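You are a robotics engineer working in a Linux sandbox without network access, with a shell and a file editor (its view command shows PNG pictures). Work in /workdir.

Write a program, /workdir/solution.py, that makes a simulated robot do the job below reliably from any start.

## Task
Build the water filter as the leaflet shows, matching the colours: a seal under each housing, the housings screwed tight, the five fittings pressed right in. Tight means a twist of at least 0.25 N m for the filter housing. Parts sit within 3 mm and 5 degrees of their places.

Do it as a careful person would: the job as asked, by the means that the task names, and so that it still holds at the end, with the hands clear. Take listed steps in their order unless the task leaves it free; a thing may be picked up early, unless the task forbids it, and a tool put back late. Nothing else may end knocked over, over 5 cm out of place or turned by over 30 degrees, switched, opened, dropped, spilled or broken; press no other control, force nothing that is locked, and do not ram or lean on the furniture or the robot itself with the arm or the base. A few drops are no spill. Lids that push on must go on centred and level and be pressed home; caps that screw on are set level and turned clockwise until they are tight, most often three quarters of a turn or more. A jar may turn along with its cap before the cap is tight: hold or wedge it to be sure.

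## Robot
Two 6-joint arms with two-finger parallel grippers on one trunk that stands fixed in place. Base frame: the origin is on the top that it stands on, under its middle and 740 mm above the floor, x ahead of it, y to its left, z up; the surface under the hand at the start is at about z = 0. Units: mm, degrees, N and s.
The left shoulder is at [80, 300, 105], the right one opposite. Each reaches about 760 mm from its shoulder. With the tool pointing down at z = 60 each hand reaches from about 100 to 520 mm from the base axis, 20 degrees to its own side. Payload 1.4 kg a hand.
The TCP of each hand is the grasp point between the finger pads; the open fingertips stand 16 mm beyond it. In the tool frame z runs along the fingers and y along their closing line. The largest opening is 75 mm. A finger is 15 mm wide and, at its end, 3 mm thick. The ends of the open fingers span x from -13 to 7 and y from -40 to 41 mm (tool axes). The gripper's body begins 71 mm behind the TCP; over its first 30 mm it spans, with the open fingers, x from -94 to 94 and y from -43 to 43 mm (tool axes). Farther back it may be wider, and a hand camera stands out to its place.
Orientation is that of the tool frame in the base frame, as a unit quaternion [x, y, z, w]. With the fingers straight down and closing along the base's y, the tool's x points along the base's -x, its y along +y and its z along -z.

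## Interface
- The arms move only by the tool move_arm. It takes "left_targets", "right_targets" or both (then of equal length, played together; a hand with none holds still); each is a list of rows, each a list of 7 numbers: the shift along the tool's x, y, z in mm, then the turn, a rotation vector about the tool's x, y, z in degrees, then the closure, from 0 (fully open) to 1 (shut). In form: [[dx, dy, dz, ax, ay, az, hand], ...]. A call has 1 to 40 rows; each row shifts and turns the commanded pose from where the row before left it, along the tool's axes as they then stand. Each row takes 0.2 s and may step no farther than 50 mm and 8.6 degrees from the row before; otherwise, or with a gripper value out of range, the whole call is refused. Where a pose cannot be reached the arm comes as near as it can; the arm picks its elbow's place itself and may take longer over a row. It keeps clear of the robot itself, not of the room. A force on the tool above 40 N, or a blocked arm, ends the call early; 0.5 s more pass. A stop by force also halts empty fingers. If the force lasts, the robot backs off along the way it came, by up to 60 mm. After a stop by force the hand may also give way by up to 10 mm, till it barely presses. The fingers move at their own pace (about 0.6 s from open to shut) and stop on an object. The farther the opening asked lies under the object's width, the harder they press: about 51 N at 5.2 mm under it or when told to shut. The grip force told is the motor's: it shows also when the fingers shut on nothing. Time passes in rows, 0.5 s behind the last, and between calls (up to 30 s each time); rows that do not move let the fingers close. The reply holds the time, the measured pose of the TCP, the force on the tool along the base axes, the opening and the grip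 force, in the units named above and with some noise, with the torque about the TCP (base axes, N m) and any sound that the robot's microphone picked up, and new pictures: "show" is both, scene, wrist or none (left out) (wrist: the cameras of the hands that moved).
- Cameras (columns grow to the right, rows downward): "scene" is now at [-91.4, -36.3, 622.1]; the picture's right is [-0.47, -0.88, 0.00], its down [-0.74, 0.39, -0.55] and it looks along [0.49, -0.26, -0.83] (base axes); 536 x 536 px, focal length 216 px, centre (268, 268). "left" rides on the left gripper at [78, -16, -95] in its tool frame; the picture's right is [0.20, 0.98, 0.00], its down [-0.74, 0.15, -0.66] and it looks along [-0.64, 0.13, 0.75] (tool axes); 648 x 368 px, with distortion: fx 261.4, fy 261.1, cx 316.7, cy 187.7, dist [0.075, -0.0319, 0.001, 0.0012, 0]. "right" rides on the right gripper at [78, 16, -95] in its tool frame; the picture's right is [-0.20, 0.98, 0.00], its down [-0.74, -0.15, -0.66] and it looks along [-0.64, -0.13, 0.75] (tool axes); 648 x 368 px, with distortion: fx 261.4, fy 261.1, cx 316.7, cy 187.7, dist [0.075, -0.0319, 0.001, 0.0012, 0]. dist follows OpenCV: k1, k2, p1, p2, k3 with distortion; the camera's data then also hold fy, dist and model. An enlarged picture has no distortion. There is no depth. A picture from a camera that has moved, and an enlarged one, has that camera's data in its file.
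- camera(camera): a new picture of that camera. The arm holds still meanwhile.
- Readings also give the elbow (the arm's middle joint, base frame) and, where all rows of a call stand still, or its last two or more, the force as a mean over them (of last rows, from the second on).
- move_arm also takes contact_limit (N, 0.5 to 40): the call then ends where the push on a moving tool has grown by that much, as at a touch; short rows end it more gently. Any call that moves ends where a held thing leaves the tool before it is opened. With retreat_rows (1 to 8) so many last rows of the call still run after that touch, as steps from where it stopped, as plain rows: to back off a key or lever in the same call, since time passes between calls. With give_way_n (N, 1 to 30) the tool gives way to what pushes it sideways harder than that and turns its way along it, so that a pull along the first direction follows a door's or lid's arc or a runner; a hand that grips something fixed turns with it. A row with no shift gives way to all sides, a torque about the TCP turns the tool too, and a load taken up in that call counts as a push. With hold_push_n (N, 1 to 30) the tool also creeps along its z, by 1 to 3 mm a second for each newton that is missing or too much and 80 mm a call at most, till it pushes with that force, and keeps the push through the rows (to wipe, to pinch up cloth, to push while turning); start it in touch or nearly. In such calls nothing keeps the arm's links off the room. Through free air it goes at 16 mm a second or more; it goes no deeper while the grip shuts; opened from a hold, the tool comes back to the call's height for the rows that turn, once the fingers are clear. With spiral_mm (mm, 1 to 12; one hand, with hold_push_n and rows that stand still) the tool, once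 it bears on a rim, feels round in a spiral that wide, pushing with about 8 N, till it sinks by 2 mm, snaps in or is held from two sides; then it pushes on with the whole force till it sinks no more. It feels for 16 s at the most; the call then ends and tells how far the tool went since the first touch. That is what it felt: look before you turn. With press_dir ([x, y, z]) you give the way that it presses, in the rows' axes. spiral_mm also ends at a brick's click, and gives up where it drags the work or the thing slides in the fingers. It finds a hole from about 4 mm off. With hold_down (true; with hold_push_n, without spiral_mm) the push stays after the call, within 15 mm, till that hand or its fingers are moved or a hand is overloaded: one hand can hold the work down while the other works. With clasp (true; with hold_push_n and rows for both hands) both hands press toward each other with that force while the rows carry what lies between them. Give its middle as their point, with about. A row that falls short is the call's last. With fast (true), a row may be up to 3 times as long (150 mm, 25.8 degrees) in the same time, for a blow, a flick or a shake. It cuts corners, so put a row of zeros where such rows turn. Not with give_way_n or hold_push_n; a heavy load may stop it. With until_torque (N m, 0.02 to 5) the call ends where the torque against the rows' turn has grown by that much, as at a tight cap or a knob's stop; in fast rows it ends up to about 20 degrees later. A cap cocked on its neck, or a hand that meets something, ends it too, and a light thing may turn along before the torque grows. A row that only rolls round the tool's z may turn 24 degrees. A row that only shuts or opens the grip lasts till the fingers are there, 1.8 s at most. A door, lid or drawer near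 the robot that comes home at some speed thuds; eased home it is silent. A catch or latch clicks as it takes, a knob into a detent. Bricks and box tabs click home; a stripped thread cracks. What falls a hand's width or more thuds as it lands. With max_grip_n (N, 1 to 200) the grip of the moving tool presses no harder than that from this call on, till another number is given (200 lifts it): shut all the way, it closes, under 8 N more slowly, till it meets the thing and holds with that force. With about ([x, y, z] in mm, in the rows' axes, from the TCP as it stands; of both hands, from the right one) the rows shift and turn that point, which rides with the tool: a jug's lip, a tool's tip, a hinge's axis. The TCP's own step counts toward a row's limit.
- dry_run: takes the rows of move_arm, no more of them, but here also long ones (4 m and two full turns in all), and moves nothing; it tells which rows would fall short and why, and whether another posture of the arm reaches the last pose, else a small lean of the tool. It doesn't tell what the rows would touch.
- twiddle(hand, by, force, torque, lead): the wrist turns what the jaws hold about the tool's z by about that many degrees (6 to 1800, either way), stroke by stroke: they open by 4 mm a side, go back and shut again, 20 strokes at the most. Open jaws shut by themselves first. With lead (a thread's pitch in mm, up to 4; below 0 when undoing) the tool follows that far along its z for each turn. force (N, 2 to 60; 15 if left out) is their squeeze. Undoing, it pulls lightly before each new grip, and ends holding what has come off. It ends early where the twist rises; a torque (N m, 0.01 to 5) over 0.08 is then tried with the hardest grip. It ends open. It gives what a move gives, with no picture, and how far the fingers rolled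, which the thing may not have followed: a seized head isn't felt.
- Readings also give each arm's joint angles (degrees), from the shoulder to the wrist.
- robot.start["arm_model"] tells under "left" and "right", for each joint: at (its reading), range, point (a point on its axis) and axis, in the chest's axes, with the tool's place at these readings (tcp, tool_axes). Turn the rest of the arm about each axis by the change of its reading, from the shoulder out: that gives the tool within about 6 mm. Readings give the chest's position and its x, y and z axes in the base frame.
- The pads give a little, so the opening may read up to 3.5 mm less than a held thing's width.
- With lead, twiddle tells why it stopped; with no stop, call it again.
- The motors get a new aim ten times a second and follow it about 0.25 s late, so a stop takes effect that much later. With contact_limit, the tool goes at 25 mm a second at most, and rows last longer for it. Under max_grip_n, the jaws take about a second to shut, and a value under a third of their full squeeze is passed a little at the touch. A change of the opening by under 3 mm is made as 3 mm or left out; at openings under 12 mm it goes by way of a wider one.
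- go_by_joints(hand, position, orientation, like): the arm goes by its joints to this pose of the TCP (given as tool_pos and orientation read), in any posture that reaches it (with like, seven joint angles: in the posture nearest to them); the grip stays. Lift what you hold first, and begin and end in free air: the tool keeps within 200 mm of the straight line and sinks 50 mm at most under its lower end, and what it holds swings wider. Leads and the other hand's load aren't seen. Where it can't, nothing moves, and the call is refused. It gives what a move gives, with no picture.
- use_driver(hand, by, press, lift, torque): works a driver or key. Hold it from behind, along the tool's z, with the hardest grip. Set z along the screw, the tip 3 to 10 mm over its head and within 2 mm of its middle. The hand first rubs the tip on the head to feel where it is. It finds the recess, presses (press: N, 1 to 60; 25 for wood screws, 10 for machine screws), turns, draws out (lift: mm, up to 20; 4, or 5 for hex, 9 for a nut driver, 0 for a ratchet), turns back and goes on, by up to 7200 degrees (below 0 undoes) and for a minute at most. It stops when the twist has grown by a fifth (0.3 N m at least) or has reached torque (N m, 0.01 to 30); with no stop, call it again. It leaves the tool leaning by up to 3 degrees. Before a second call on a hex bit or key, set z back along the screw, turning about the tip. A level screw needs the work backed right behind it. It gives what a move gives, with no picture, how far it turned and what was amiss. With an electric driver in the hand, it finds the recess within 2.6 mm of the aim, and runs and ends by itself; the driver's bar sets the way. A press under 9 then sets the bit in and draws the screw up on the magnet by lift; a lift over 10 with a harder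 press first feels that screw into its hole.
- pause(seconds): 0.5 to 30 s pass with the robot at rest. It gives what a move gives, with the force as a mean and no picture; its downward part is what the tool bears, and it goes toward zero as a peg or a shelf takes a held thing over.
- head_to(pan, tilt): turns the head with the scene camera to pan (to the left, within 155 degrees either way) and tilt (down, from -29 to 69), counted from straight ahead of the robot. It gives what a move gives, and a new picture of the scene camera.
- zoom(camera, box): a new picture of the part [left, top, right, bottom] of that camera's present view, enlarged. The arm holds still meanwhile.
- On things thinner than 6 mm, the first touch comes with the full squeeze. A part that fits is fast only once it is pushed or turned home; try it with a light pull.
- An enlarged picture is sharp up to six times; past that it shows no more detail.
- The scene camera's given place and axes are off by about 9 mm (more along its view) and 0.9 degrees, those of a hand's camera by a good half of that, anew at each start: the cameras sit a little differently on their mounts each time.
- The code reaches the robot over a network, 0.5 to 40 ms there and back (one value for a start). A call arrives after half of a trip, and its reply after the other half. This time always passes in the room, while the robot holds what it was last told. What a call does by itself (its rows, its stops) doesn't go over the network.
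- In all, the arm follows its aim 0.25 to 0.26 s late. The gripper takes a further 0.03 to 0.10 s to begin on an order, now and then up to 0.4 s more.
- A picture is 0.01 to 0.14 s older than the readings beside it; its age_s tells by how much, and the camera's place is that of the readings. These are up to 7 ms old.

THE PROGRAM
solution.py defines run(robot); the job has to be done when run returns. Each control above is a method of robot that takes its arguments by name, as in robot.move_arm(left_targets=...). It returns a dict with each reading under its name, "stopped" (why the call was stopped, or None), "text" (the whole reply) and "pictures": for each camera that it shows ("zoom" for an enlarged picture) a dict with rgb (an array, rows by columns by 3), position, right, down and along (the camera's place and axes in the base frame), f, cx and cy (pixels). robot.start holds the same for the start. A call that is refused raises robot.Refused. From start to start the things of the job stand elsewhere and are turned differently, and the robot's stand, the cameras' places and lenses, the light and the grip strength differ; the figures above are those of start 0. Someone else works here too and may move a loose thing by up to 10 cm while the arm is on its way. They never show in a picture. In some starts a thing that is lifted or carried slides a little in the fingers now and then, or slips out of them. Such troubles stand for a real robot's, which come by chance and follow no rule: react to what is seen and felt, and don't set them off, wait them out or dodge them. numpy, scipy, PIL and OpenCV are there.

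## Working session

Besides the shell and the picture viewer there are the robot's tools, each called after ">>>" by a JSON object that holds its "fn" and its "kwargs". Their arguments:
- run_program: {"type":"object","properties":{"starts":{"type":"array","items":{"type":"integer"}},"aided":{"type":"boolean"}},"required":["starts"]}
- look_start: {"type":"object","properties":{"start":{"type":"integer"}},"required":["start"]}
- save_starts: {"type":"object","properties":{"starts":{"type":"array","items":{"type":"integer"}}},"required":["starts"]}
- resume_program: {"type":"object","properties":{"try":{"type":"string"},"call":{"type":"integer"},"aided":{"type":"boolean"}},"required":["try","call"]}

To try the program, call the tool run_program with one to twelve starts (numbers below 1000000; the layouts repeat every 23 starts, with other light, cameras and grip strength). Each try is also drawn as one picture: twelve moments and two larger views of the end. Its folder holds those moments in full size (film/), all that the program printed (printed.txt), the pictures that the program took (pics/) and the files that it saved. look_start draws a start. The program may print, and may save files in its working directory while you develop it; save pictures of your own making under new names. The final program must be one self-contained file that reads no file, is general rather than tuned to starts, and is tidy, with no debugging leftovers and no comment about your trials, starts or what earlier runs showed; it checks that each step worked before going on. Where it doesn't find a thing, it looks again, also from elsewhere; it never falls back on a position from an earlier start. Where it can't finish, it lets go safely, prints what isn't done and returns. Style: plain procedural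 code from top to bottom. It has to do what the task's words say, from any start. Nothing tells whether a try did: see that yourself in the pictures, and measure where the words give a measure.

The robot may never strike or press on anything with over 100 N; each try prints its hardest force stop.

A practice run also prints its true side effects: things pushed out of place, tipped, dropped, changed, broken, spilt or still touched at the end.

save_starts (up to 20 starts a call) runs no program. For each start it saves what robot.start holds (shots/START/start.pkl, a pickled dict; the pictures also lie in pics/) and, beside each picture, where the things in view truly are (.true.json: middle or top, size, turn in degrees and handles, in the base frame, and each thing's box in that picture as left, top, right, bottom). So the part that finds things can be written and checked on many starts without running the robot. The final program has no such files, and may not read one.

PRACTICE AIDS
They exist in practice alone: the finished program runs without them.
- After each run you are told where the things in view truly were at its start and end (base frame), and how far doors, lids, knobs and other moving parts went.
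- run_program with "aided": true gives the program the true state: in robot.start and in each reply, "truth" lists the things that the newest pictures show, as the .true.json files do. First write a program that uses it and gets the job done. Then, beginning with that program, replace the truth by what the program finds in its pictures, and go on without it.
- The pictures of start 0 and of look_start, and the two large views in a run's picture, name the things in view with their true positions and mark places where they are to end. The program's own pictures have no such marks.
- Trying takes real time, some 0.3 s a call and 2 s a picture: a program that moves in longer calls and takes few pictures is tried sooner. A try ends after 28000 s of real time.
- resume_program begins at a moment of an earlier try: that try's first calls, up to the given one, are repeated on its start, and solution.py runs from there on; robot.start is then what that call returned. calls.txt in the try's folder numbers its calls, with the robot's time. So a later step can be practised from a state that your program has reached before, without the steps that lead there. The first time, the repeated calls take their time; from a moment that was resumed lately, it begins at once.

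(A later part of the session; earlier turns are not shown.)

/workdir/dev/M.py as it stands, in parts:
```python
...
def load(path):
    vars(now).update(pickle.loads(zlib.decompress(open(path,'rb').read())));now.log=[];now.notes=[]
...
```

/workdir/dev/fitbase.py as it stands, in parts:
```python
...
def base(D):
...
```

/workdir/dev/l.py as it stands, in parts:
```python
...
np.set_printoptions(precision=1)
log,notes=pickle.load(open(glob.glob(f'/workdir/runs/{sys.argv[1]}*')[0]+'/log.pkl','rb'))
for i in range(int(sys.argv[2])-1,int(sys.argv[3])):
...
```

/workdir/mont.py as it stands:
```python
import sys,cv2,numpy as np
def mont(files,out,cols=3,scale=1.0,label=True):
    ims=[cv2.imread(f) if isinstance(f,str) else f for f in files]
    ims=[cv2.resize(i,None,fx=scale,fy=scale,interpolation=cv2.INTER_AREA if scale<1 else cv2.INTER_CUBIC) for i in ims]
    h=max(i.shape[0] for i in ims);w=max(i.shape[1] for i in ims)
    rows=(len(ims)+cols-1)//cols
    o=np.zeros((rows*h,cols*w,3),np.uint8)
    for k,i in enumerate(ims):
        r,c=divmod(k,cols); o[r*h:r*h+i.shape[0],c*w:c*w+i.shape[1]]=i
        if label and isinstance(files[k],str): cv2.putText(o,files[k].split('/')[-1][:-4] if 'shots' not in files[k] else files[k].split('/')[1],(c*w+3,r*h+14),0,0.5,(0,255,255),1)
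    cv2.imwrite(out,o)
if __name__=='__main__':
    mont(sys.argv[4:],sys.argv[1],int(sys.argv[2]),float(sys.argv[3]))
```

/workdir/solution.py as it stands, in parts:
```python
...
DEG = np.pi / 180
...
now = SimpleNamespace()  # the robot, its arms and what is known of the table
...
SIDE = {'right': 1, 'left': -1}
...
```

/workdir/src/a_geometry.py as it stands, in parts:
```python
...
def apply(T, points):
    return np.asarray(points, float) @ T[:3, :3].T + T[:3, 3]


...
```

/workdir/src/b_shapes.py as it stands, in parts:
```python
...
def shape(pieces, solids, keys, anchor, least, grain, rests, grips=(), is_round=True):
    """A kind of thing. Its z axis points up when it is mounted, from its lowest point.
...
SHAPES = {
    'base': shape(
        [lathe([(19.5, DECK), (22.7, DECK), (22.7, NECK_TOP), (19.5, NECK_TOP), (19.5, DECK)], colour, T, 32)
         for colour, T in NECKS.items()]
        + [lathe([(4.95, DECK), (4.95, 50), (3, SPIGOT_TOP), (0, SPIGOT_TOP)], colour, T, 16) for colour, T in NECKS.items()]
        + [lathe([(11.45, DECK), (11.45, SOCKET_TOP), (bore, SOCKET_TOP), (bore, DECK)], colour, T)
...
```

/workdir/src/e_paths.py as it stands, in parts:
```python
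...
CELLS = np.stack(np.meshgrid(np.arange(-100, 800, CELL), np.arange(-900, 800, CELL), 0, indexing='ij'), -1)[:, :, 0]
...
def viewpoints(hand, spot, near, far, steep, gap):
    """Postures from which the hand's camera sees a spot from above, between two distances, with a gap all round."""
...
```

>>> {"fn": "run_program", "kwargs": {"starts": [23,24,25,26,27,28,29,30,31,32,33,34]}}

```text
start 23: the program ran to its end; ended at 2162 s after 1024 calls; force stops 0; side effects: none; picture: runs/043_start23/film.png
truly, at the start (base frame, mm): filter base middle [293.0, -329.0, 27.0], turned -89.0 degrees; seal ring middle [426.0, -228.0, 19.0], turned 90.0 degrees; sediment cartridge middle [390.0, -115.0, 48.0], turned 70.0 degrees; seal ring middle [426.0, -315.0, 19.0], turned 90.0 degrees; carbon cartridge middle [463.0, -138.0, 48.0], turned -157.0 degrees; seal ring middle [426.0, -402.0, 19.0], turned 90.0 degrees; resin cartridge middle [214.0, -130.0, 48.0], turned -51.0 degrees; filter housing middle [68.0, -138.0, 28.0], turned -34.0 degrees; filter housing middle [285.0, -32.0, 28.0], turned 89.0 degrees; filter housing middle [495.0, -49.0, 53.0], turned 114.0 degrees; inlet elbow middle [468.0, -449.0, 8.0], turned 57.0 degrees; pressure gauge middle [588.0, -579.0, 19.0], turned -166.0 degrees; drain bung middle [501.0, -388.0, 11.0], turned 149.0 degrees; tap knob middle [164.0, -310.0, 15.0], turned 177.0 degrees; swan spout middle [258.0, -560.0, 75.0], turned -90.0 degrees; jet manifold middle [430.0, 300.0, 13.0], turned -90.0 degrees
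truly, at the end (base frame, mm): filter base middle [293.0, -329.0, 27.0], turned -89.0 degrees; seal ring middle [323.0, -329.0, 33.0], turned 91.0 degrees; sediment cartridge middle [321.0, -242.0, 78.0], turned 57.0 degrees; seal ring middle [322.0, -242.0, 32.0], turned -4.0 degrees; carbon cartridge middle [323.0, -329.0, 78.0], turned 117.0 degrees; seal ring middle [325.0, -415.0, 32.0], turned 0.0 degrees; resin cartridge middle [324.0, -416.0, 78.0], turned -86.0 degrees; filter housing middle [323.0, -329.0, 88.0], turned 147.0 degrees; filter housing middle [321.0, -242.0, 88.0], turned 154.0 degrees; filter housing middle [325.0, -416.0, 88.0], turned 62.0 degrees; inlet elbow middle [237.0, -222.0, 54.0], turned -88.0 degrees; pressure gauge middle [246.0, -276.0, 52.0], turned -101.0 degrees; drain bung middle [247.0, -330.0, 49.0], turned 126.0 degrees; tap knob middle [248.0, -384.0, 52.0], turned 158.0 degrees; swan spout middle [222.0, -440.0, 101.0], turned -88.0 degrees
the right arm could not reach a place
the base is not to be seen
the housing has to be brought in anew
the base is not to be seen
the housing has to be brought in anew
the left arm was stopped in row 21 (left hand): the arm was blocked
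 calls 1024 cpu 258

start 24: the program ran to its end; ended at 1171 s after 562 calls; force stops 0; side effects: none; picture: runs/043_start24/film.png
truly, at the start (base frame, mm): filter base middle [293.0, -115.0, 27.0], turned -90.0 degrees; seal ring middle [426.0, -28.0, 19.0], turned 90.0 degrees; sediment cartridge middle [80.0, -90.0, 48.0], turned 79.0 degrees; seal ring middle [426.0, -115.0, 19.0], turned 90.0 degrees; carbon cartridge middle [501.0, -214.0, 48.0], turned 77.0 degrees; seal ring middle [426.0, -202.0, 19.0], turned 90.0 degrees; resin cartridge middle [510.0, -76.0, 48.0], turned 26.0 degrees; filter housing middle [281.0, 70.0, 28.0], turned 170.0 degrees; filter housing middle [237.0, 186.0, 53.0], turned 96.0 degrees; filter housing middle [449.0, 120.0, 28.0], turned -97.0 degrees; inlet elbow middle [519.0, -154.0, 8.0], turned 31.0 degrees; drain bung middle [514.0, -5.0, 11.0], turned -12.0 degrees; tap knob middle [623.0, -351.0, 15.0], turned 110.0 degrees; swan spout middle [242.0, -347.0, 75.0], turned -99.0 degrees; pilot nozzle middle [398.0, 300.0, 38.0], turned 90.0 degrees; flame probe middle [398.0, 258.0, 38.0], turned 90.0 degrees
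truly, at the end (base frame, mm): filter base middle [292.0, -116.0, 27.0], turned -90.0 degrees; seal ring middle [321.0, -202.0, 33.0], turned -118.0 degrees; sediment cartridge middle [322.0, -29.0, 78.0], turned 39.0 degrees; seal ring middle [322.0, -28.0, 32.0], turned -36.0 degrees; carbon cartridge middle [322.0, -115.0, 78.0], turned -133.0 degrees; resin cartridge middle [330.0, -276.0, 49.0], turned 6.0 degrees; filter housing middle [322.0, -116.0, 88.0], turned 4.0 degrees; filter housing middle [322.0, -29.0, 88.0], turned 73.0 degrees; filter housing middle [331.0, -285.0, 55.0], turned 9.0 degrees; inlet elbow middle [519.0, -154.0, 8.0], turned 31.0 degrees; pressure gauge middle [148.0, -361.0, 19.0], turned -110.0 degrees; drain bung middle [514.0, -5.0, 11.0], turned -12.0 degrees; tap knob middle [623.0, -351.0, 15.0], turned 110.0 degrees; swan spout middle [242.0, -347.0, 75.0], turned -99.0 degrees
the housing does not sit right
the housing cannot be reached
the housing cannot be reached
the housing cannot be reached
the housing cannot be reached
the housing cannot be reached
Not done: the housing at the orange seat
 calls 562 cpu 112

start 25: the program ran to its end; ended at 2580 s after 1143 calls; force stops 1, the hardest at 42 N; side effects: none; picture: runs/043_start25/film.png
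truly, at the start (base frame, mm): filter base middle [293.0, -315.0, 27.0], turned -90.0 degrees; seal ring middle [427.0, -156.0, 19.0], turned 92.0 degrees; sediment cartridge middle [250.0, -124.0, 48.0], turned 71.0 degrees; seal ring middle [429.0, -243.0, 19.0], turned 92.0 degrees; carbon cartridge middle [511.0, -309.0, 48.0], turned -162.0 degrees; seal ring middle [432.0, -330.0, 19.0], turned 92.0 degrees; resin cartridge middle [515.0, -100.0, 48.0], turned -167.0 degrees; filter housing middle [133.0, -130.0, 28.0], turned -65.0 degrees; filter housing middle [286.0, -32.0, 28.0], turned -10.0 degrees; filter housing middle [493.0, -13.0, 28.0], turned 9.0 degrees; inlet elbow middle [198.0, -611.0, 8.0], turned -175.0 degrees; drain bung middle [176.0, -519.0, 11.0], turned 175.0 degrees; tap knob middle [433.0, -598.0, 12.0], turned 39.0 degrees; swan spout middle [288.0, -579.0, 75.0], turned -83.0 degrees; jet manifold middle [430.0, 300.0, 13.0], turned -90.0 degrees; seal board middle [429.0, -243.0, 9.0], turned -88.0 degrees
truly, at the end (base frame, mm): filter base middle [294.0, -315.0, 27.0], turned -90.0 degrees; sediment cartridge middle [324.0, -228.0, 78.0], turned 70.0 degrees; seal ring middle [324.0, -315.0, 32.0], turned -1.0 degrees; carbon cartridge middle [323.0, -315.0, 78.0], turned 136.0 degrees; seal ring middle [323.0, -401.0, 32.0], turned -58.0 degrees; resin cartridge middle [323.0, -402.0, 78.0], turned 26.0 degrees; filter housing middle [323.0, -402.0, 88.0], turned -138.0 degrees; filter housing middle [324.0, -228.0, 88.0], turned 111.0 degrees; filter housing middle [324.0, -315.0, 88.0], turned 121.0 degrees; inlet elbow middle [240.0, -207.0, 54.0], turned -91.0 degrees; pressure gauge middle [248.0, -261.0, 52.0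], turned -63.0 degrees; drain bung middle [248.0, -314.0, 49.0], turned 125.0 degrees; tap knob middle [247.0, -368.0, 52.0], turned 104.0 degrees; swan spout middle [220.0, -423.0, 102.0], turned -89.0 degrees
the housing has caught on the cartridge
the housing has to be brought in anew
the housing has caught on the cartridge
the housing has to be brought in anew
the base is not to be seen
the housing has to be brought in anew
 calls 1143 cpu 280

start 26: the program ran to its end; ended at 2757 s after 1315 calls; force stops 0; side effects: none; picture: runs/043_start26/film.png
truly, at the start (base frame, mm): filter base middle [293.0, -165.0, 27.0], turned -90.0 degrees; seal ring middle [417.0, -74.0, 19.0], turned 89.0 degrees; sediment cartridge middle [160.0, -147.0, 48.0], turned -81.0 degrees; seal ring middle [414.0, -161.0, 19.0], turned 89.0 degrees; carbon cartridge middle [406.0, -3.0, 48.0], turned -75.0 degrees; seal ring middle [412.0, -248.0, 19.0], turned 89.0 degrees; resin cartridge middle [487.0, 49.0, 48.0], turned 32.0 degrees; filter housing middle [226.0, 73.0, 28.0], turned -140.0 degrees; filter housing middle [354.0, 91.0, 53.0], turned 104.0 degrees; filter housing middle [491.0, 158.0, 28.0], turned 145.0 degrees; inlet elbow middle [285.0, -457.0, 8.0], turned 59.0 degrees; pressure gauge middle [613.0, -428.0, 19.0], turned 15.0 degrees; drain bung middle [350.0, -469.0, 11.0], turned -59.0 degrees; tap knob middle [396.0, -312.0, 15.0], turned -93.0 degrees; spark plug middle [398.0, 292.0, 38.0], turned 90.0 degrees; pilot nozzle middle [398.0, 250.0, 38.0], turned 90.0 degrees
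truly, at the end (base frame, mm): filter base middle [293.0, -165.0, 27.0], turned -90.0 degrees; sediment cartridge middle [323.0, -78.0, 78.0], turned -65.0 degrees; carbon cartridge middle [323.0, -165.0, 78.0], turned -96.0 degrees; resin cartridge middle [323.0, -252.0, 78.0], turned -45.0 degrees; filter housing middle [323.0, -165.0, 88.0], turned -124.0 degrees; filter housing middle [323.0, -78.0, 88.0], turned 115.0 degrees; filter housing middle [323.0, -252.0, 88.0], turned -83.0 degrees; inlet elbow middle [240.0, -57.0, 54.0], turned -90.0 degrees; pressure gauge middle [247.0, -111.0, 52.0], turned 29.0 degrees; drain bung middle [247.0, -165.0, 49.0], turned 126.0 degrees; swan spout middle [164.0, -378.0, 8.0], turned 113.0 degrees
the spout does not go in
the spout has to be brought in anew
the spout does not go in
the spout has to be brought in anew
the spout cannot be brought to its place
the spout cannot be brought to its place
Not done: the spout at the grey seat
 calls 1315 cpu 411

start 27: the program ran to its end; ended at 1960 s after 954 calls; force stops 0; side effects: none; picture: runs/043_start27/film.png
truly, at the start (base frame, mm): filter base middle [284.0, -103.0, 27.0], turned 89.0 degrees; seal ring middle [418.0, -38.0, 19.0], turned 89.0 degrees; sediment cartridge middle [545.0, 181.0, 48.0], turned -142.0 degrees; seal ring middle [416.0, -125.0, 19.0], turned 89.0 degrees; carbon cartridge middle [499.0, -107.0, 48.0], turned 161.0 degrees; seal ring middle [415.0, -212.0, 19.0], turned 89.0 degrees; resin cartridge middle [150.0, -27.0, 48.0], turned -9.0 degrees; filter housing middle [148.0, 107.0, 28.0], turned 104.0 degrees; filter housing middle [328.0, 110.0, 28.0], turned -114.0 degrees; filter housing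 middle [445.0, 140.0, 28.0], turned -94.0 degrees; inlet elbow middle [505.0, -200.0, 8.0], turned 85.0 degrees; pressure gauge middle [431.0, -371.0, 19.0], turned -4.0 degrees; drain bung middle [424.0, -299.0, 11.0], turned 35.0 degrees; swan spout middle [133.0, -378.0, 75.0], turned -84.0 degrees; pilot nozzle middle [398.0, 300.0, 38.0], turned 90.0 degrees; flame probe middle [398.0, 258.0, 38.0], turned 90.0 degrees
truly, at the end (base frame, mm): filter base middle [283.0, -102.0, 27.0], turned 88.0 degrees; sediment cartridge middle [250.0, -188.0, 78.0], turned 124.0 degrees; seal ring middle [249.0, -189.0, 32.0], turned 119.0 degrees; carbon cartridge middle [252.0, -101.0, 78.0], turned 59.0 degrees; resin cartridge middle [255.0, -15.0, 78.0], turned -172.0 degrees; filter housing middle [253.0, -101.0, 88.0], turned -175.0 degrees; filter housing middle [250.0, -188.0, 88.0], turned -98.0 degrees; filter housing middle [255.0, -14.0, 88.0], turned -179.0 degrees; inlet elbow middle [332.0, -212.0, 54.0], turned 87.0 degrees; pressure gauge middle [327.0, -158.0, 52.0], turned -36.0 degrees; drain bung middle [329.0, -104.0, 49.0], turned 73.0 degrees; tap knob middle [222.0, -411.0, 15.0], turned 2.0 degrees; swan spout middle [242.0, 36.0, 8.0], turned -123.0 degrees
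the housing has slid in the fingers
the housing has to be brought in anew
the base is not to be seen
the housing has to be brought in anew
the base is not to be seen
the housing has to be brought in anew
Not done: the spout at the grey seat
 calls 954 cpu 193

start 28: the program ran to its end; ended at 1759 s after 772 calls; force stops 0; side effects: none; picture: runs/043_start28/film.png
truly, at the start (base frame, mm): filter base middle [302.0, -221.0, 27.0], turned -89.0 degrees; seal ring middle [423.0, -127.0, 19.0], turned 90.0 degrees; sediment cartridge middle [432.0, -39.0, 48.0], turned 92.0 degrees; seal ring middle [424.0, -214.0, 19.0], turned 90.0 degrees; carbon cartridge middle [500.0, -153.0, 48.0], turned 125.0 degrees; seal ring middle [425.0, -301.0, 19.0], turned 90.0 degrees; resin cartridge middle [280.0, 93.0, 48.0], turned 108.0 degrees; filter housing middle [145.0, 2.0, 28.0], turned -35.0 degrees; filter housing middle [277.0, 0.0, 53.0], turned 99.0 degrees; filter housing middle [412.0, 86.0, 28.0], turned -4.0 degrees; inlet elbow middle [362.0, -510.0, 8.0], turned -51.0 degrees; pressure gauge middle [485.0, -396.0, 19.0], turned 123.0 degrees; drain bung middle [134.0, -187.0, 11.0], turned -53.0 degrees; tap knob middle [506.0, -222.0, 15.0], turned -31.0 degrees; swan spout middle [124.0, -494.0, 75.0], turned -83.0 degrees; spark plug middle [398.0, 242.0, 38.0], turned 90.0 degrees
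truly, at the end (base frame, mm): filter base middle [302.0, -222.0, 27.0], turned -89.0 degrees; seal ring middle [333.0, -307.0, 33.0], turned 79.0 degrees; sediment cartridge middle [330.0, -134.0, 78.0], turned 32.0 degrees; seal ring middle [330.0, -133.0, 32.0], turned -55.0 degrees; carbon cartridge middle [332.0, -222.0, 78.0], turned 125.0 degrees; seal ring middle [333.0, -221.0, 32.0], turned 91.0 degrees; resin cartridge middle [333.0, -309.0, 78.0], turned -7.0 degrees; filter housing middle [332.0, -221.0, 88.0], turned -146.0 degrees; filter housing middle [330.0, -134.0, 88.0], turned 85.0 degrees; filter housing middle [333.0, -308.0, 88.0], turned 46.0 degrees; inlet elbow middle [362.0, -510.0, 8.0], turned -51.0 degrees; pressure gauge middle [485.0, -396.0, 19.0], turned 123.0 degrees; drain bung middle [131.0, -186.0, 16.0], turned 102.0 degrees; tap knob middle [506.0, -222.0, 15.0], turned -31.0 degrees; swan spout middle [124.0, -494.0, 75.0], turned -83.0 degrees
the base is not to be seen
the housing has to be brought in anew
the base is not to be seen
the housing has to be brought in anew
the base is not to be seen
the housing has to be brought in anew
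Not done: the bung at the red seat
 calls 772 cpu 294

start 29: the program ran to its end; ended at 2000 s after 963 calls; force stops 0; side effects: none; picture: runs/043_start29/film.png
truly, at the start (base frame, mm): filter base middle [300.0, -82.0, 27.0], turned -92.0 degrees; seal ring middle [432.0, -42.0, 19.0], turned 88.0 degrees; sediment cartridge middle [176.0, -150.0, 48.0], turned 89.0 degrees; seal ring middle [430.0, -129.0, 19.0], turned 88.0 degrees; carbon cartridge middle [137.0, 150.0, 48.0], turned 60.0 degrees; seal ring middle [428.0, -216.0, 19.0], turned 88.0 degrees; resin cartridge middle [163.0, -215.0, 48.0], turned 52.0 degrees; filter housing middle [157.0, 34.0, 53.0], turned 96.0 degrees; filter housing middle [299.0, 161.0, 28.0], turned 63.0 degrees; filter housing middle [479.0, 109.0, 28.0], turned -146.0 degrees; inlet elbow middle [512.0, -207.0, 8.0], turned 10.0 degrees; drain bung middle [584.0, -369.0, 11.0], turned -78.0 degrees; tap knob middle [487.0, -332.0, 15.0], turned 71.0 degrees; swan spout middle [213.0, -375.0, 75.0], turned -83.0 degrees; pilot nozzle middle [398.0, 300.0, 38.0], turned 90.0 degrees; flame probe middle [398.0, 258.0, 38.0], turned 90.0 degrees
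truly, at the end (base frame, mm): filter base middle [301.0, -82.0, 27.0], turned -91.0 degrees; seal ring middle [331.0, -83.0, 32.0], turned 95.0 degrees; sediment cartridge middle [332.0, 5.0, 78.0], turned 107.0 degrees; seal ring middle [329.0, -169.0, 33.0], turned -55.0 degrees; carbon cartridge middle [331.0, -83.0, 78.0], turned 145.0 degrees; resin cartridge middle [329.0, -169.0, 78.0], turned 44.0 degrees; filter housing middle [333.0, 4.0, 88.0], turned 125.0 degrees; filter housing middle [328.0, -169.0, 88.0], turned -175.0 degrees; filter housing middle [331.0, -83.0, 88.0], turned 118.0 degrees; inlet elbow middle [512.0, -207.0, 8.0], turned 10.0 degrees; pressure gauge middle [265.0, -430.0, 19.0], turned 171.0 degrees; drain bung middle [705.0, -416.0, 11.0], turned 163.0 degrees; tap knob middle [487.0, -332.0, 15.0], turned 71.0 degrees; swan spout middle [213.0, -375.0, 75.0], turned -83.0 degrees
the base is not to be seen
the housing has to be brought in anew
the base is not to be seen
the housing has to be brought in anew
the base is not to be seen
the housing has to be brought in anew
Not done: the bung at the red seat
 calls 963 cpu 333

start 30: the program ran to its end; ended at 1360 s after 637 calls; force stops 0; side effects: none; picture: runs/043_start30/film.png
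truly, at the start (base frame, mm): filter base middle [290.0, -123.0, 27.0], turned -89.0 degrees; seal ring middle [468.0, 9.0, 19.0], turned 90.0 degrees; sediment cartridge middle [151.0, -32.0, 48.0], turned -78.0 degrees; seal ring middle [468.0, -78.0, 19.0], turned 90.0 degrees; carbon cartridge middle [89.0, -5.0, 48.0], turned 149.0 degrees; seal ring middle [469.0, -165.0, 19.0], turned 90.0 degrees; resin cartridge middle [330.0, 87.0, 48.0], turned 114.0 degrees; filter housing middle [154.0, 157.0, 28.0], turned 16.0 degrees; filter housing middle [292.0, 187.0, 28.0], turned 175.0 degrees; filter housing middle [425.0, 132.0, 28.0], turned -90.0 degrees; inlet elbow middle [486.0, -290.0, 8.0], turned -68.0 degrees; pressure gauge middle [532.0, -360.0, 19.0], turned -109.0 degrees; drain bung middle [126.0, -217.0, 11.0], turned 13.0 degrees; tap knob middle [311.0, -418.0, 15.0], turned -7.0 degrees; swan spout middle [232.0, -358.0, 75.0], turned -92.0 degrees; pilot nozzle middle [398.0, 300.0, 38.0], turned 90.0 degrees
truly, at the end (base frame, mm): filter base middle [291.0, -123.0, 27.0], turned -89.0 degrees; seal ring middle [323.0, -210.0, 33.0], turned 155.0 degrees; sediment cartridge middle [320.0, -35.0, 78.0], turned -32.0 degrees; seal ring middle [320.0, -36.0, 32.0], turned -93.0 degrees; carbon cartridge middle [320.0, -123.0, 78.0], turned 76.0 degrees; resin cartridge middle [322.0, -210.0, 78.0], turned 66.0 degrees; filter housing middle [321.0, -122.0, 88.0], turned 132.0 degrees; filter housing middle [295.0, 195.0, 28.0], turned 85.0 degrees; filter housing middle [319.0, -35.0, 88.0], turned -42.0 degrees; inlet elbow middle [486.0, -290.0, 8.0], turned -68.0 degrees; pressure gauge middle [532.0, -360.0, 19.0], turned -109.0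 degrees; drain bung middle [126.0, -217.0, 11.0], turned 13.0 degrees; tap knob middle [311.0, -418.0, 15.0], turned -7.0 degrees; swan spout middle [232.0, -358.0, 75.0], turned -92.0 degrees
the right arm was stopped in row 4 (right hand): the held thing left the tool
the seal has slipped out
the fingers missed the seal
the fingers missed the seal
the fingers missed the seal
the housing has slid in the fingers
Not done: the housing at the orange seat
 calls 637 cpu 139

start 31: the program ran to its end; ended at 1631 s after 479 calls; force stops 0; side effects: none; picture: runs/043_start31/film.png
truly, at the start (base frame, mm): filter base middle [218.0, -122.0, 27.0], turned 100.0 degrees; seal ring middle [416.0, -32.0, 19.0], turned 87.0 degrees; sediment cartridge middle [286.0, 68.0, 48.0], turned -26.0 degrees; seal ring middle [411.0, -118.0, 19.0], turned 87.0 degrees; carbon cartridge middle [376.0, 60.0, 48.0], turned 9.0 degrees; seal ring middle [406.0, -205.0, 19.0], turned 87.0 degrees; resin cartridge middle [464.0, 203.0, 48.0], turned 88.0 degrees; filter housing middle [197.0, 192.0, 28.0], turned 10.0 degrees; filter housing middle [313.0, 169.0, 28.0], turned -119.0 degrees; filter housing middle [450.0, 110.0, 53.0], turned 93.0 degrees; inlet elbow middle [510.0, -409.0, 8.0], turned -46.0 degrees; pressure gauge middle [358.0, -422.0, 19.0], turned 69.0 degrees; drain bung middle [341.0, -170.0, 11.0], turned 72.0 degrees; tap knob middle [425.0, -421.0, 15.0], turned 11.0 degrees; swan spout middle [258.0, -360.0, 75.0], turned -90.0 degrees; pilot nozzle middle [398.0, 300.0, 38.0], turned 90.0 degrees
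truly, at the end (base frame, mm): filter base middle [218.0, -122.0, 27.0], turned 100.0 degrees; seal ring middle [293.0, -137.0, 28.0], turned -86.0 degrees; sediment cartridge middle [286.0, 68.0, 48.0], turned -26.0 degrees; seal ring middle [173.0, -41.0, 33.0], turned 114.0 degrees; carbon cartridge middle [376.0, 60.0, 48.0], turned 9.0 degrees; seal ring middle [188.0, -128.0, 33.0], turned -175.0 degrees; resin cartridge middle [464.0, 203.0, 48.0], turned 88.0 degrees; filter housing middle [197.0, 192.0, 28.0], turned 10.0 degrees; filter housing middle [313.0, 169.0, 28.0], turned -119.0 degrees; filter housing middle [450.0, 110.0, 53.0], turned 93.0 degrees; inlet elbow middle [510.0, -409.0, 8.0], turned -46.0 degrees; pressure gauge middle [358.0, -422.0, 19.0], turned 69.0 degrees; drain bung middle [341.0, -170.0, 11.0], turned 72.0 degrees; tap knob middle [425.0, -421.0, 15.0], turned 11.0 degrees; swan spout middle [258.0, -360.0, 75.0], turned -90.0 degrees
the right arm was stopped in row 12 (right hand): the arm was blocked
the right arm was stopped in row 33 (right hand): the held thing left the tool
the seal has slipped out
no seal is to be found
no seal is to be found
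no seal is to be found
Not done: the seal at the yellow seat
 calls 479 cpu 285

start 32: the program ran to its end; ended at 1175 s after 500 calls; force stops 0; side effects: none; picture: runs/043_start32/film.png
truly, at the start (base frame, mm): filter base middle [293.0, -165.0, 27.0], turned -90.0 degrees; seal ring middle [426.0, -78.0, 19.0], turned 90.0 degrees; sediment cartridge middle [502.0, 168.0, 48.0], turned 16.0 degrees; seal ring middle [426.0, -165.0, 19.0], turned 90.0 degrees; carbon cartridge middle [478.0, 18.0, 48.0], turned -82.0 degrees; seal ring middle [426.0, -252.0, 19.0], turned 90.0 degrees; resin cartridge middle [135.0, -63.0, 48.0], turned 61.0 degrees; filter housing middle [246.0, 99.0, 28.0], turned 23.0 degrees; filter housing middle [412.0, 10.0, 28.0], turned 90.0 degrees; filter housing middle [428.0, 109.0, 53.0], turned 100.0 degrees; inlet elbow middle [207.0, -339.0, 8.0], turned -61.0 degrees; pressure gauge middle [493.0, -314.0, 19.0], turned -64.0 degrees; drain bung middle [514.0, -150.0, 11.0], turned -80.0 degrees; tap knob middle [505.0, -236.0, 15.0], turned 68.0 degrees; swan spout middle [276.0, -427.0, 75.0], turned -99.0 degrees; spark plug middle [398.0, 292.0, 38.0], turned 90.0 degrees
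truly, at the end (base frame, mm): filter base middle [293.0, -165.0, 27.0], turned -90.0 degrees; sediment cartridge middle [323.0, -78.0, 78.0], turned -23.0 degrees; seal ring middle [323.0, -164.0, 33.0], turned 10.0 degrees; carbon cartridge middle [323.0, -164.0, 78.0], turned -138.0 degrees; seal ring middle [323.0, -251.0, 33.0], turned 1.0 degrees; resin cartridge middle [324.0, -251.0, 78.0], turned 54.0 degrees; filter housing middle [137.0, 74.0, 53.0], turned -46.0 degrees; filter housing middle [457.0, 10.0, 28.0], turned 1.0 degrees; filter housing middle [323.0, -77.0, 88.0], turned -16.0 degrees; inlet elbow middle [207.0, -339.0, 8.0], turned -61.0 degrees; pressure gauge middle [493.0, -314.0, 19.0], turned -64.0 degrees; drain bung middle [514.0, -150.0, 11.0], turned -80.0 degrees; tap knob middle [505.0, -236.0, 15.0], turned 68.0 degrees; swan spout middle [276.0, -427.0, 75.0], turned -99.0 degrees
the left arm was stopped in row 20 (left hand): the held thing left the tool
the housing has slipped out
the base is not to be seen
the housing has to be brought in anew
the base is not to be seen
the housing has to be brought in anew
Not done: the housing at the black seat
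 calls 500 cpu 249

start 33: the program ran to its end; ended at 82 s after 42 calls; force stops 0; side effects: none; picture: runs/043_start33/film.png
truly, at the start (base frame, mm): filter base middle [307.0, -318.0, 27.0], turned -91.0 degrees; seal ring middle [447.0, -247.0, 19.0], turned 88.0 degrees; sediment cartridge middle [127.0, -211.0, 48.0], turned -133.0 degrees; seal ring middle [444.0, -334.0, 19.0], turned 88.0 degrees; carbon cartridge middle [190.0, -273.0, 48.0], turned 178.0 degrees; seal ring middle [441.0, -420.0, 19.0], turned 88.0 degrees; resin cartridge middle [316.0, -138.0, 48.0], turned -44.0 degrees; filter housing middle [124.0, -78.0, 28.0], turned -121.0 degrees; filter housing middle [295.0, -21.0, 28.0], turned -12.0 degrees; filter housing middle [474.0, -24.0, 28.0], turned -7.0 degrees; inlet elbow middle [362.0, -621.0, 8.0], turned 164.0 degrees; pressure gauge middle [536.0, -610.0, 19.0], turned -98.0 degrees; drain bung middle [156.0, -506.0, 11.0], turned -8.0 degrees; tap knob middle [192.0, -452.0, 15.0], turned -51.0 degrees; swan spout middle [258.0, -560.0, 75.0], turned -90.0 degrees; jet manifold middle [430.0, 300.0, 13.0], turned -90.0 degrees
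truly, at the end (base frame, mm): filter base middle [307.0, -318.0, 27.0], turned -91.0 degrees; seal ring middle [447.0, -247.0, 19.0], turned 88.0 degrees; sediment cartridge middle [127.0, -211.0, 48.0], turned -133.0 degrees; seal ring middle [444.0, -334.0, 19.0], turned 88.0 degrees; carbon cartridge middle [190.0, -273.0, 48.0], turned 178.0 degrees; seal ring middle [441.0, -420.0, 19.0], turned 88.0 degrees; resin cartridge middle [316.0, -138.0, 48.0], turned -44.0 degrees; filter housing middle [124.0, -78.0, 28.0], turned -121.0 degrees; filter housing middle [295.0, -21.0, 28.0], turned -12.0 degrees; filter housing middle [474.0, -24.0, 28.0], turned -7.0 degrees; inlet elbow middle [362.0, -621.0, 8.0], turned 164.0 degrees; pressure gauge middle [536.0, -610.0, 19.0], turned -98.0 degrees; drain bung middle [156.0, -506.0, 11.0], turned -8.0 degrees; tap knob middle [192.0, -452.0, 15.0], turned -51.0 degrees; swan spout middle [258.0, -560.0, 75.0], turned -90.0 degrees
the seal cannot be reached
the seal cannot be reached
the seal cannot be reached
the seal cannot be reached
the seal cannot be reached
the seal cannot be reached
Not done: the seal at the orange seat
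 calls 42 cpu 29

start 34: the program ran to its end; ended at 4000 s after 1831 calls; force stops 0; side effects: none; picture: runs/043_start34/film.png
truly, at the start (base frame, mm): filter base middle [273.0, -119.0, 27.0], turned 86.0 degrees; seal ring middle [421.0, -11.0, 19.0], turned 90.0 degrees; sediment cartridge middle [141.0, -137.0, 48.0], turned -39.0 degrees; seal ring middle [421.0, -98.0, 19.0], turned 90.0 degrees; carbon cartridge middle [461.0, 101.0, 48.0], turned 177.0 degrees; seal ring middle [421.0, -185.0, 19.0], turned 90.0 degrees; resin cartridge middle [501.0, -54.0, 48.0], turned 35.0 degrees; filter housing middle [109.0, 77.0, 28.0], turned 64.0 degrees; filter housing middle [257.0, 160.0, 53.0], turned 115.0 degrees; filter housing middle [365.0, 129.0, 28.0], turned 110.0 degrees; inlet elbow middle [392.0, -412.0, 8.0], turned 39.0 degrees; pressure gauge middle [500.0, -272.0, 19.0], turned -32.0 degrees; drain bung middle [498.0, -179.0, 11.0], turned 47.0 degrees; tap knob middle [559.0, -389.0, 15.0], turned 50.0 degrees; swan spout middle [258.0, -360.0, 75.0], turned -90.0 degrees; pilot nozzle middle [398.0, 300.0, 38.0], turned 90.0 degrees
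truly, at the end (base frame, mm): filter base middle [273.0, -119.0, 27.0], turned 86.0 degrees; sediment cartridge middle [236.0, -203.0, 78.0], turned -137.0 degrees; carbon cartridge middle [243.0, -117.0, 78.0], turned 103.0 degrees; resin cartridge middle [249.0, -30.0, 78.0], turned -59.0 degrees; filter housing middle [243.0, -117.0, 88.0], turned -134.0 degrees; filter housing middle [250.0, -30.0, 88.0], turned -26.0 degrees; filter housing middle [236.0, -203.0, 88.0], turned -100.0 degrees; inlet elbow middle [524.0, 209.0, 8.0], turned -167.0 degrees; pressure gauge middle [314.0, -176.0, 52.0], turned 29.0 degrees; tap knob middle [559.0, -389.0, 15.0], turned 50.0 degrees; swan spout middle [258.0, -360.0, 75.0], turned -90.0 degrees
the right arm was stopped in row 22 (right hand): the arm was blocked (forearm on something outside)
the yellow has to be brought in anew
the housing has caught on the cartridge
the housing has to be brought in anew
the base is not to be seen
the housing has to be brought in anew
Not done: the elbow at the blue seat
 calls 1831 cpu 744
```

```bash
cd /workdir; cat > dev/sum.py <<'E'
# usage: sum.py RUN : the setbacks of each try in short
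import sys,glob,re
for d in sorted(glob.glob(f'/workdir/runs/{sys.argv[1]}*')):
    L=open(d+'/trace.txt').read().split('\n');out=[];last=None
    for i,l in enumerate(L):
        if l.startswith('Setback'):
            t=l[9:].replace('the ','');n=L[i+1].split()[1]
            if 'brought in anew' in t: continue
            t=re.sub(r'in row \d+ \(\w+ hand\): ','',t)
            if t==last: out[-1]+='+'
            else: out.append(f'{n} {t}')
            last=t
        elif l.startswith('==') and 'done' in l: out.append('['+l.split()[3][:3]+l.split()[1]+']');last=None
        elif l.startswith('CRASH'): out.append(l)
    print(d.split('_')[-1],'; '.join(out).replace(']; [',' '),'\n')
E
python dev/sum.py 043
```

```text
start23 [sea69 sea90 sea109 ora131 yel175 bla198 hou315]; 452 right arm could not reach a place; [hou463]; 491 base is not to be seen+; [hou621]; 714 left arm was stopped arm was blocked; [bun736 gau773]; 800 there is no clear way+; [elb857 spo937 kno996 elb1007]; 1011 there is no clear way++; [spo1023] 

start24 [sea80 sea102 sea123 yel164 bla188 ora214 hou332 hou465]; 542 housing does not sit right; 553 housing cannot be reached++++++++; 561 giving up on housing 

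start25 [sea77 sea97 sea116 ora140 yel162 bla185 hou302]; 336 housing has caught on cartridge+; [hou492]; 539 base is not to be seen+; 571 left arm could not reach a place; [hou692 bun749 gau811 elb896 spo966]; 1023 left arm was stopped arm was blocked++++++; 1103 right arm was stopped force on tool passed its limit at 42 N (readings are from after stop); 1115 left arm was stopped arm was blocked; [kno1136 elb1139 spo1142] 

start26 [sea69 sea88 sea107 yel128 bla159 ora182 hou300 hou435 hou577 bun648 gau683 elb771]; 871 spout does not go in+; 1050 spout cannot be brought to its place++; 1308 spout cannot be reached++++; 1314 giving up on spout 

start27 [sea90 sea109 sea129 ora150 bla194 yel217 hou336]; 365 housing has slid in fingers; [hou473]; 520 base is not to be seen+++; [hou679 bun724 gau750]; 794 left arm was stopped arm was blocked; [elb824]; 835 spout has slid in fingers; 926 something is in way of spout; 947 spout cannot be reached+++++++; 954 giving up on spout 

start28 [sea83 sea105 sea125 yel145 bla171 ora192 hou309]; 341 base is not to be seen+++; [hou533]; 574 housing has caught on cartridge+; [hou747]; 755 fingers missed bung; 761 bung cannot be reached++++++++; 770 giving up on bung 

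start29 [sea72 sea92 sea111 yel134 bla157 ora178 hou302]; 333 base is not to be seen+++; 413 housing has caught on cartridge+; [hou553 hou719]; 779 bung does not keep still+; 869 fingers missed bung+++; 914 right hand did not get to its place; 924 fingers missed bung++; 962 giving up on bung 

start30 [sea70 sea91]; 99 right arm was stopped held thing left tool; 100 seal has slipped out; 143 fingers missed seal++; [sea203 yel227 bla249 ora275]; 287 housing has slid in fingers; [hou419 hou599]; 617 fingers missed housing; 626 housing cannot be reached++++++++; 636 giving up on housing 

start31 27 right arm was stopped arm was blocked; [sea91 sea111]; 123 right arm was stopped held thing left tool; 124 seal has slipped out; 174 no seal is to be found++++++++; 478 giving up on seal 

start32 [sea86 sea105 sea125 yel149 bla174 ora196 hou316]; 345 left arm was stopped held thing left tool; 349 housing has slipped out; 386 base is not to be seen+; 396 there is no clear way; 457 base is not to be seen++; 489 there is no clear way+; 499 giving up on housing 

start33 32 seal cannot be reached+++++++++; 41 giving up on seal 

start34 [sea68 sea87 sea106 ora130 bla152]; 171 right arm was stopped arm was blocked (forearm on something outside); [yel212 hou350]; 385 housing has caught on cartridge; 391 base is not to be seen; 416 housing has caught on cartridge+; 450 left arm was stopped held thing left tool; 451 housing has slipped out; 469 housing cannot be reached; [hou634]; 697 base is not to be seen+; [hou829 bun895 gau924]; 1061 elbow cannot be brought to its place+++++++; 1814 base is not to be seen+; 1824 giving up on elbow 
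```

```bash
cd /workdir; cut -c1-150 runs/043_start33/trace.txt | head -22; cat > /tmp/t.py <<'E'
exec(open('/workdir/dev/M.py').read())
import glob
load(glob.glob('runs/043_start33/state_*.pkl')[0])
print(now.wall, now.base[:3,3])
im=np.zeros(CELLS.shape[:2]+(3,),np.uint8)+255
for (top,lean,f),col in zip(now.fields[1:]+now.fields[:1],[(200,200,200),(120,120,120),(0,0,0),(0,0,255)]): im[f==0]=col
im[CELLS[...,1]<now.wall]=(255,0,0)
for t in now.things:
    for q in apply(t.pose,SHAPES[t.kind]['dots']): im[int((q[0]+100)/4),int((q[1]+900)/4)]=(0,160,0)
im=cv2.resize(im[::-1,::-1],None,fx=2.5,fy=2.5,interpolation=0)
sc=cv2.imread(sorted(glob.glob('runs/043_start33/pics/*scene.png'))[1]);sc=cv2.resize(sc,(im.shape[0],im.shape[0]))
cv2.imwrite('/tmp/a.png',np.hstack([im,sc]))
E
python /tmp/t.py
```

```text
  found rack 0.86 [ 365.1 -521.8   11.6] [0. 0. 1.]
  found board 0.80 [ 436.  -325.4    2. ] [ 0. -0.  1.]
  found seal 0.69 [ 439.7 -239.    18.2] [ 0. -0.  1.]
  found seal 0.65 [ 435.8 -325.5   18.5] [-0.  0.  1.]
  found seal 0.64 [ 434.5 -413.2   18.3] [ 0. -0.  1.]
  found yellow 0.76 [ 118.  -205.2   47.5] [-0.  0.  1.]
  found orange 0.69 [ 306.4 -130.6   47.4] [-0. -0.  1.]
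  found housing 0.87 [114.2 -71.4  28.9] [-0.5 -0.9 -0. ]
  found housing 0.85 [464.2 -15.8  28. ] [ 1.  -0.1 -0. ]
  found housing 0.84 [285.  -13.8  28.6] [ 1.  -0.2 -0. ]
  found black 0.56 [ 179.7 -264.3   47.6] [ 0. -0.  1.]
  found knob 0.52 [ 181.6 -444.    12. ] [-0.4  0.7  0.5]
  found bung 0.88 [ 148.2 -499.8   10. ] [-1.   0.1  0. ]
  found elbow 0.78 [ 361.6 -614.8    8.9] [0.3 1.  0. ]
  found gauge 0.57 [ 528.9 -601.7   18.4] [ 0. -0.  1.]
  found spout 0.77 [ 279.8 -552.2   33.2] [-0.  0.  1.]
calibrated right 14 0 0 []
  travel 26 7.7 [ 1.9 -2.6  1.8]
calibrated left 31 8 8 [np.float64(9.63205033964373)]
== 31 prepared cpu 28 t 70
Setback: the seal cannot be reached
   at 32 ['complete', 'mount', 'bring', 'fetch']
-636.0 [ 305.84 -311.12    0.  ]
```

View /tmp/a.png

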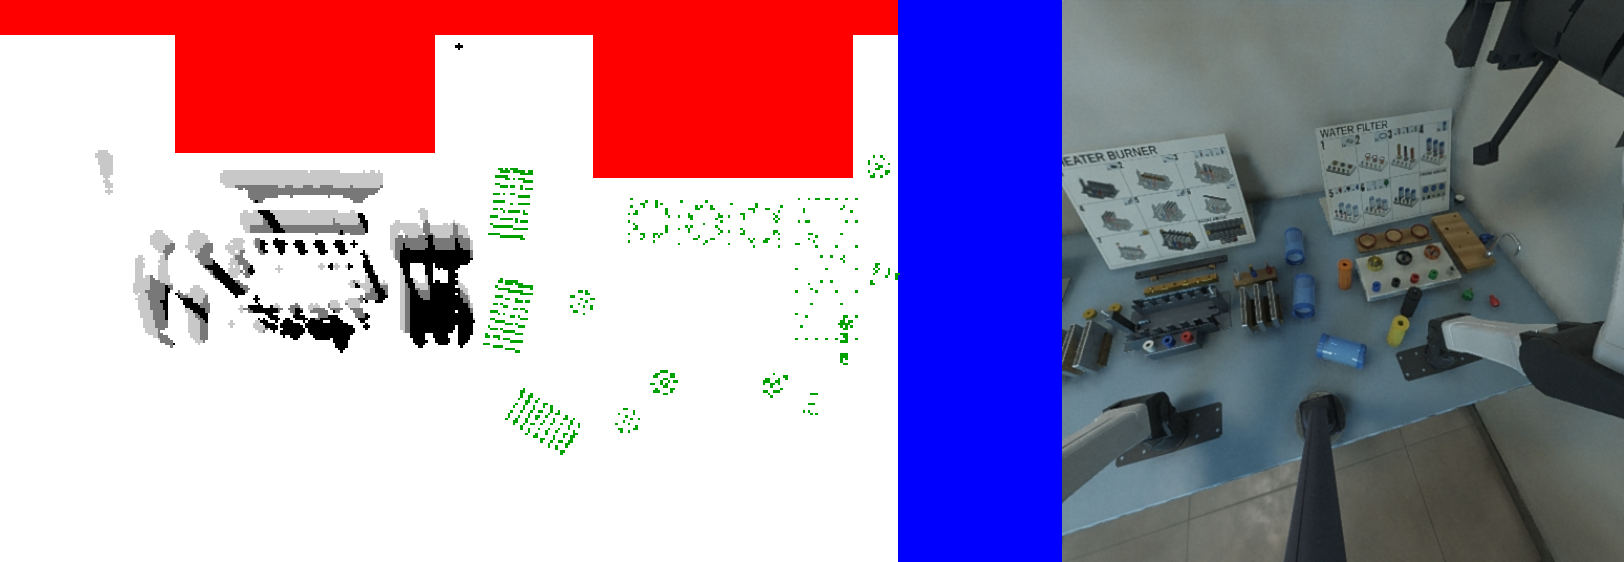

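```bash
cd /workdir; cat > /tmp/t.py <<'E'
exec(open('/workdir/dev/M.py').read())
import glob
for s in (33,23,31):
  load(sorted(glob.glob(f'runs/043_start{s}/state_*.pkl'),key=lambda f:int(f.split('_')[-1][:-4]))[0])
  for hand in SIDE:
    print(s,hand,[[len(viewpoints(hand, apply(now.base, (0, 0, 40)), far - 110, far, 50 * DEG, gap)) for far in (270,380,520)] for gap in (60,45,30)])
E
python /tmp/t.py; grep -A3 -m2 "STOP" runs/043_start31/trace.txt | cut -c1-200; grep calibrated runs/043*/trace.txt | cut -c10-80
```

```text
33 right [[24, 34, 0], [77, 53, 0], [139, 60, 0]]
33 left [[0, 73, 115], [3, 104, 124], [15, 130, 93]]
23 right [[45, 35, 0], [98, 32, 0], [142, 37, 0]]
23 left [[1, 67, 87], [18, 77, 115], [52, 123, 106]]
31 right [[40, 33, 0], [77, 31, 0], [121, 24, 0]]
31 left [[57, 257, 72], [133, 276, 92], [190, 311, 98]]
STOP 27  [ 0.   0.6 -0.2] [ 19.  -49.7  50.4  63.4  24.6  88.1] [-21.7 -18.1  17.6  -6.1  20.2  17.4]
Setback: the right arm was stopped in row 12 (right hand): the arm was blocked
   at 27 ['travel', 'drive', 'send']
calibrated right 30 8 9 [np.float64(19.525918119598572)]
--
STOP 123  [-1.5  1.6 -1. ] [ 39.5  -9.3  35.2  68.3  -0.1 -68.2] [  3.7   3.9  17.4  -0.7  -2.6 -14.8]
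Setback: the right arm was stopped in row 33 (right hand): the held thing left the tool
   at 123 ['complete', 'mount', 'bring', 'travel', 'drive', 'send']
  held 124 0.09 [-1.4  0.3  0.2] 2.2 0.4
start23/trace.txt:calibrated right 29 8 8 [np.float64(29.23771854310895
start23/trace.txt:calibrated left 46 8 8 [np.float64(39.120381955608224
start24/trace.txt:calibrated right 31 8 8 [np.float64(5.427457666018518
start24/trace.txt:calibrated left 48 8 8 [np.float64(20.756088675916097
start25/trace.txt:calibrated right 29 8 8 [np.float64(8.611987678353128
start25/trace.txt:calibrated left 49 8 9 [np.float64(19.848582620134607
start26/trace.txt:calibrated right 28 8 8 [np.float64(17.50778098961613
start26/trace.txt:calibrated left 45 8 8 [np.float64(41.39738803122)]
start27/trace.txt:calibrated right 31 8 8 [np.float64(18.81748776592428
start27/trace.txt:calibrated left 48 8 8 [np.float64(45.14462460429678)
start28/trace.txt:calibrated right 29 8 8 [np.float64(20.00077476966530
start28/trace.txt:calibrated left 46 8 8 [np.float64(31.702475631813186
start29/trace.txt:calibrated right 29 8 8 [np.float64(10.78602384762217
start29/trace.txt:calibrated left 47 8 8 [np.float64(20.91066856614237)
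start30/trace.txt:calibrated right 28 8 8 [np.float64(9.584019028014636
start30/trace.txt:calibrated left 46 8 8 [np.float64(24.864081223544254
start31/trace.txt:calibrated right 30 8 9 [np.float64(19.52591811959857
start31/trace.txt:calibrated left 52 8 10 [np.float64(51.86444141386123
start32/trace.txt:calibrated right 28 8 8 [np.float64(16.50124456655137
start32/trace.txt:calibrated left 45 8 8 [np.float64(32.575552457843706
start33/trace.txt:calibrated right 14 0 0 []
start33/trace.txt:calibrated left 31 8 8 [np.float64(9.63205033964373)]
start34/trace.txt:calibrated right 30 8 8 [np.float64(17.13543530620894
start34/trace.txt:calibrated left 47 8 8 [np.float64(53.79435187784435)
```

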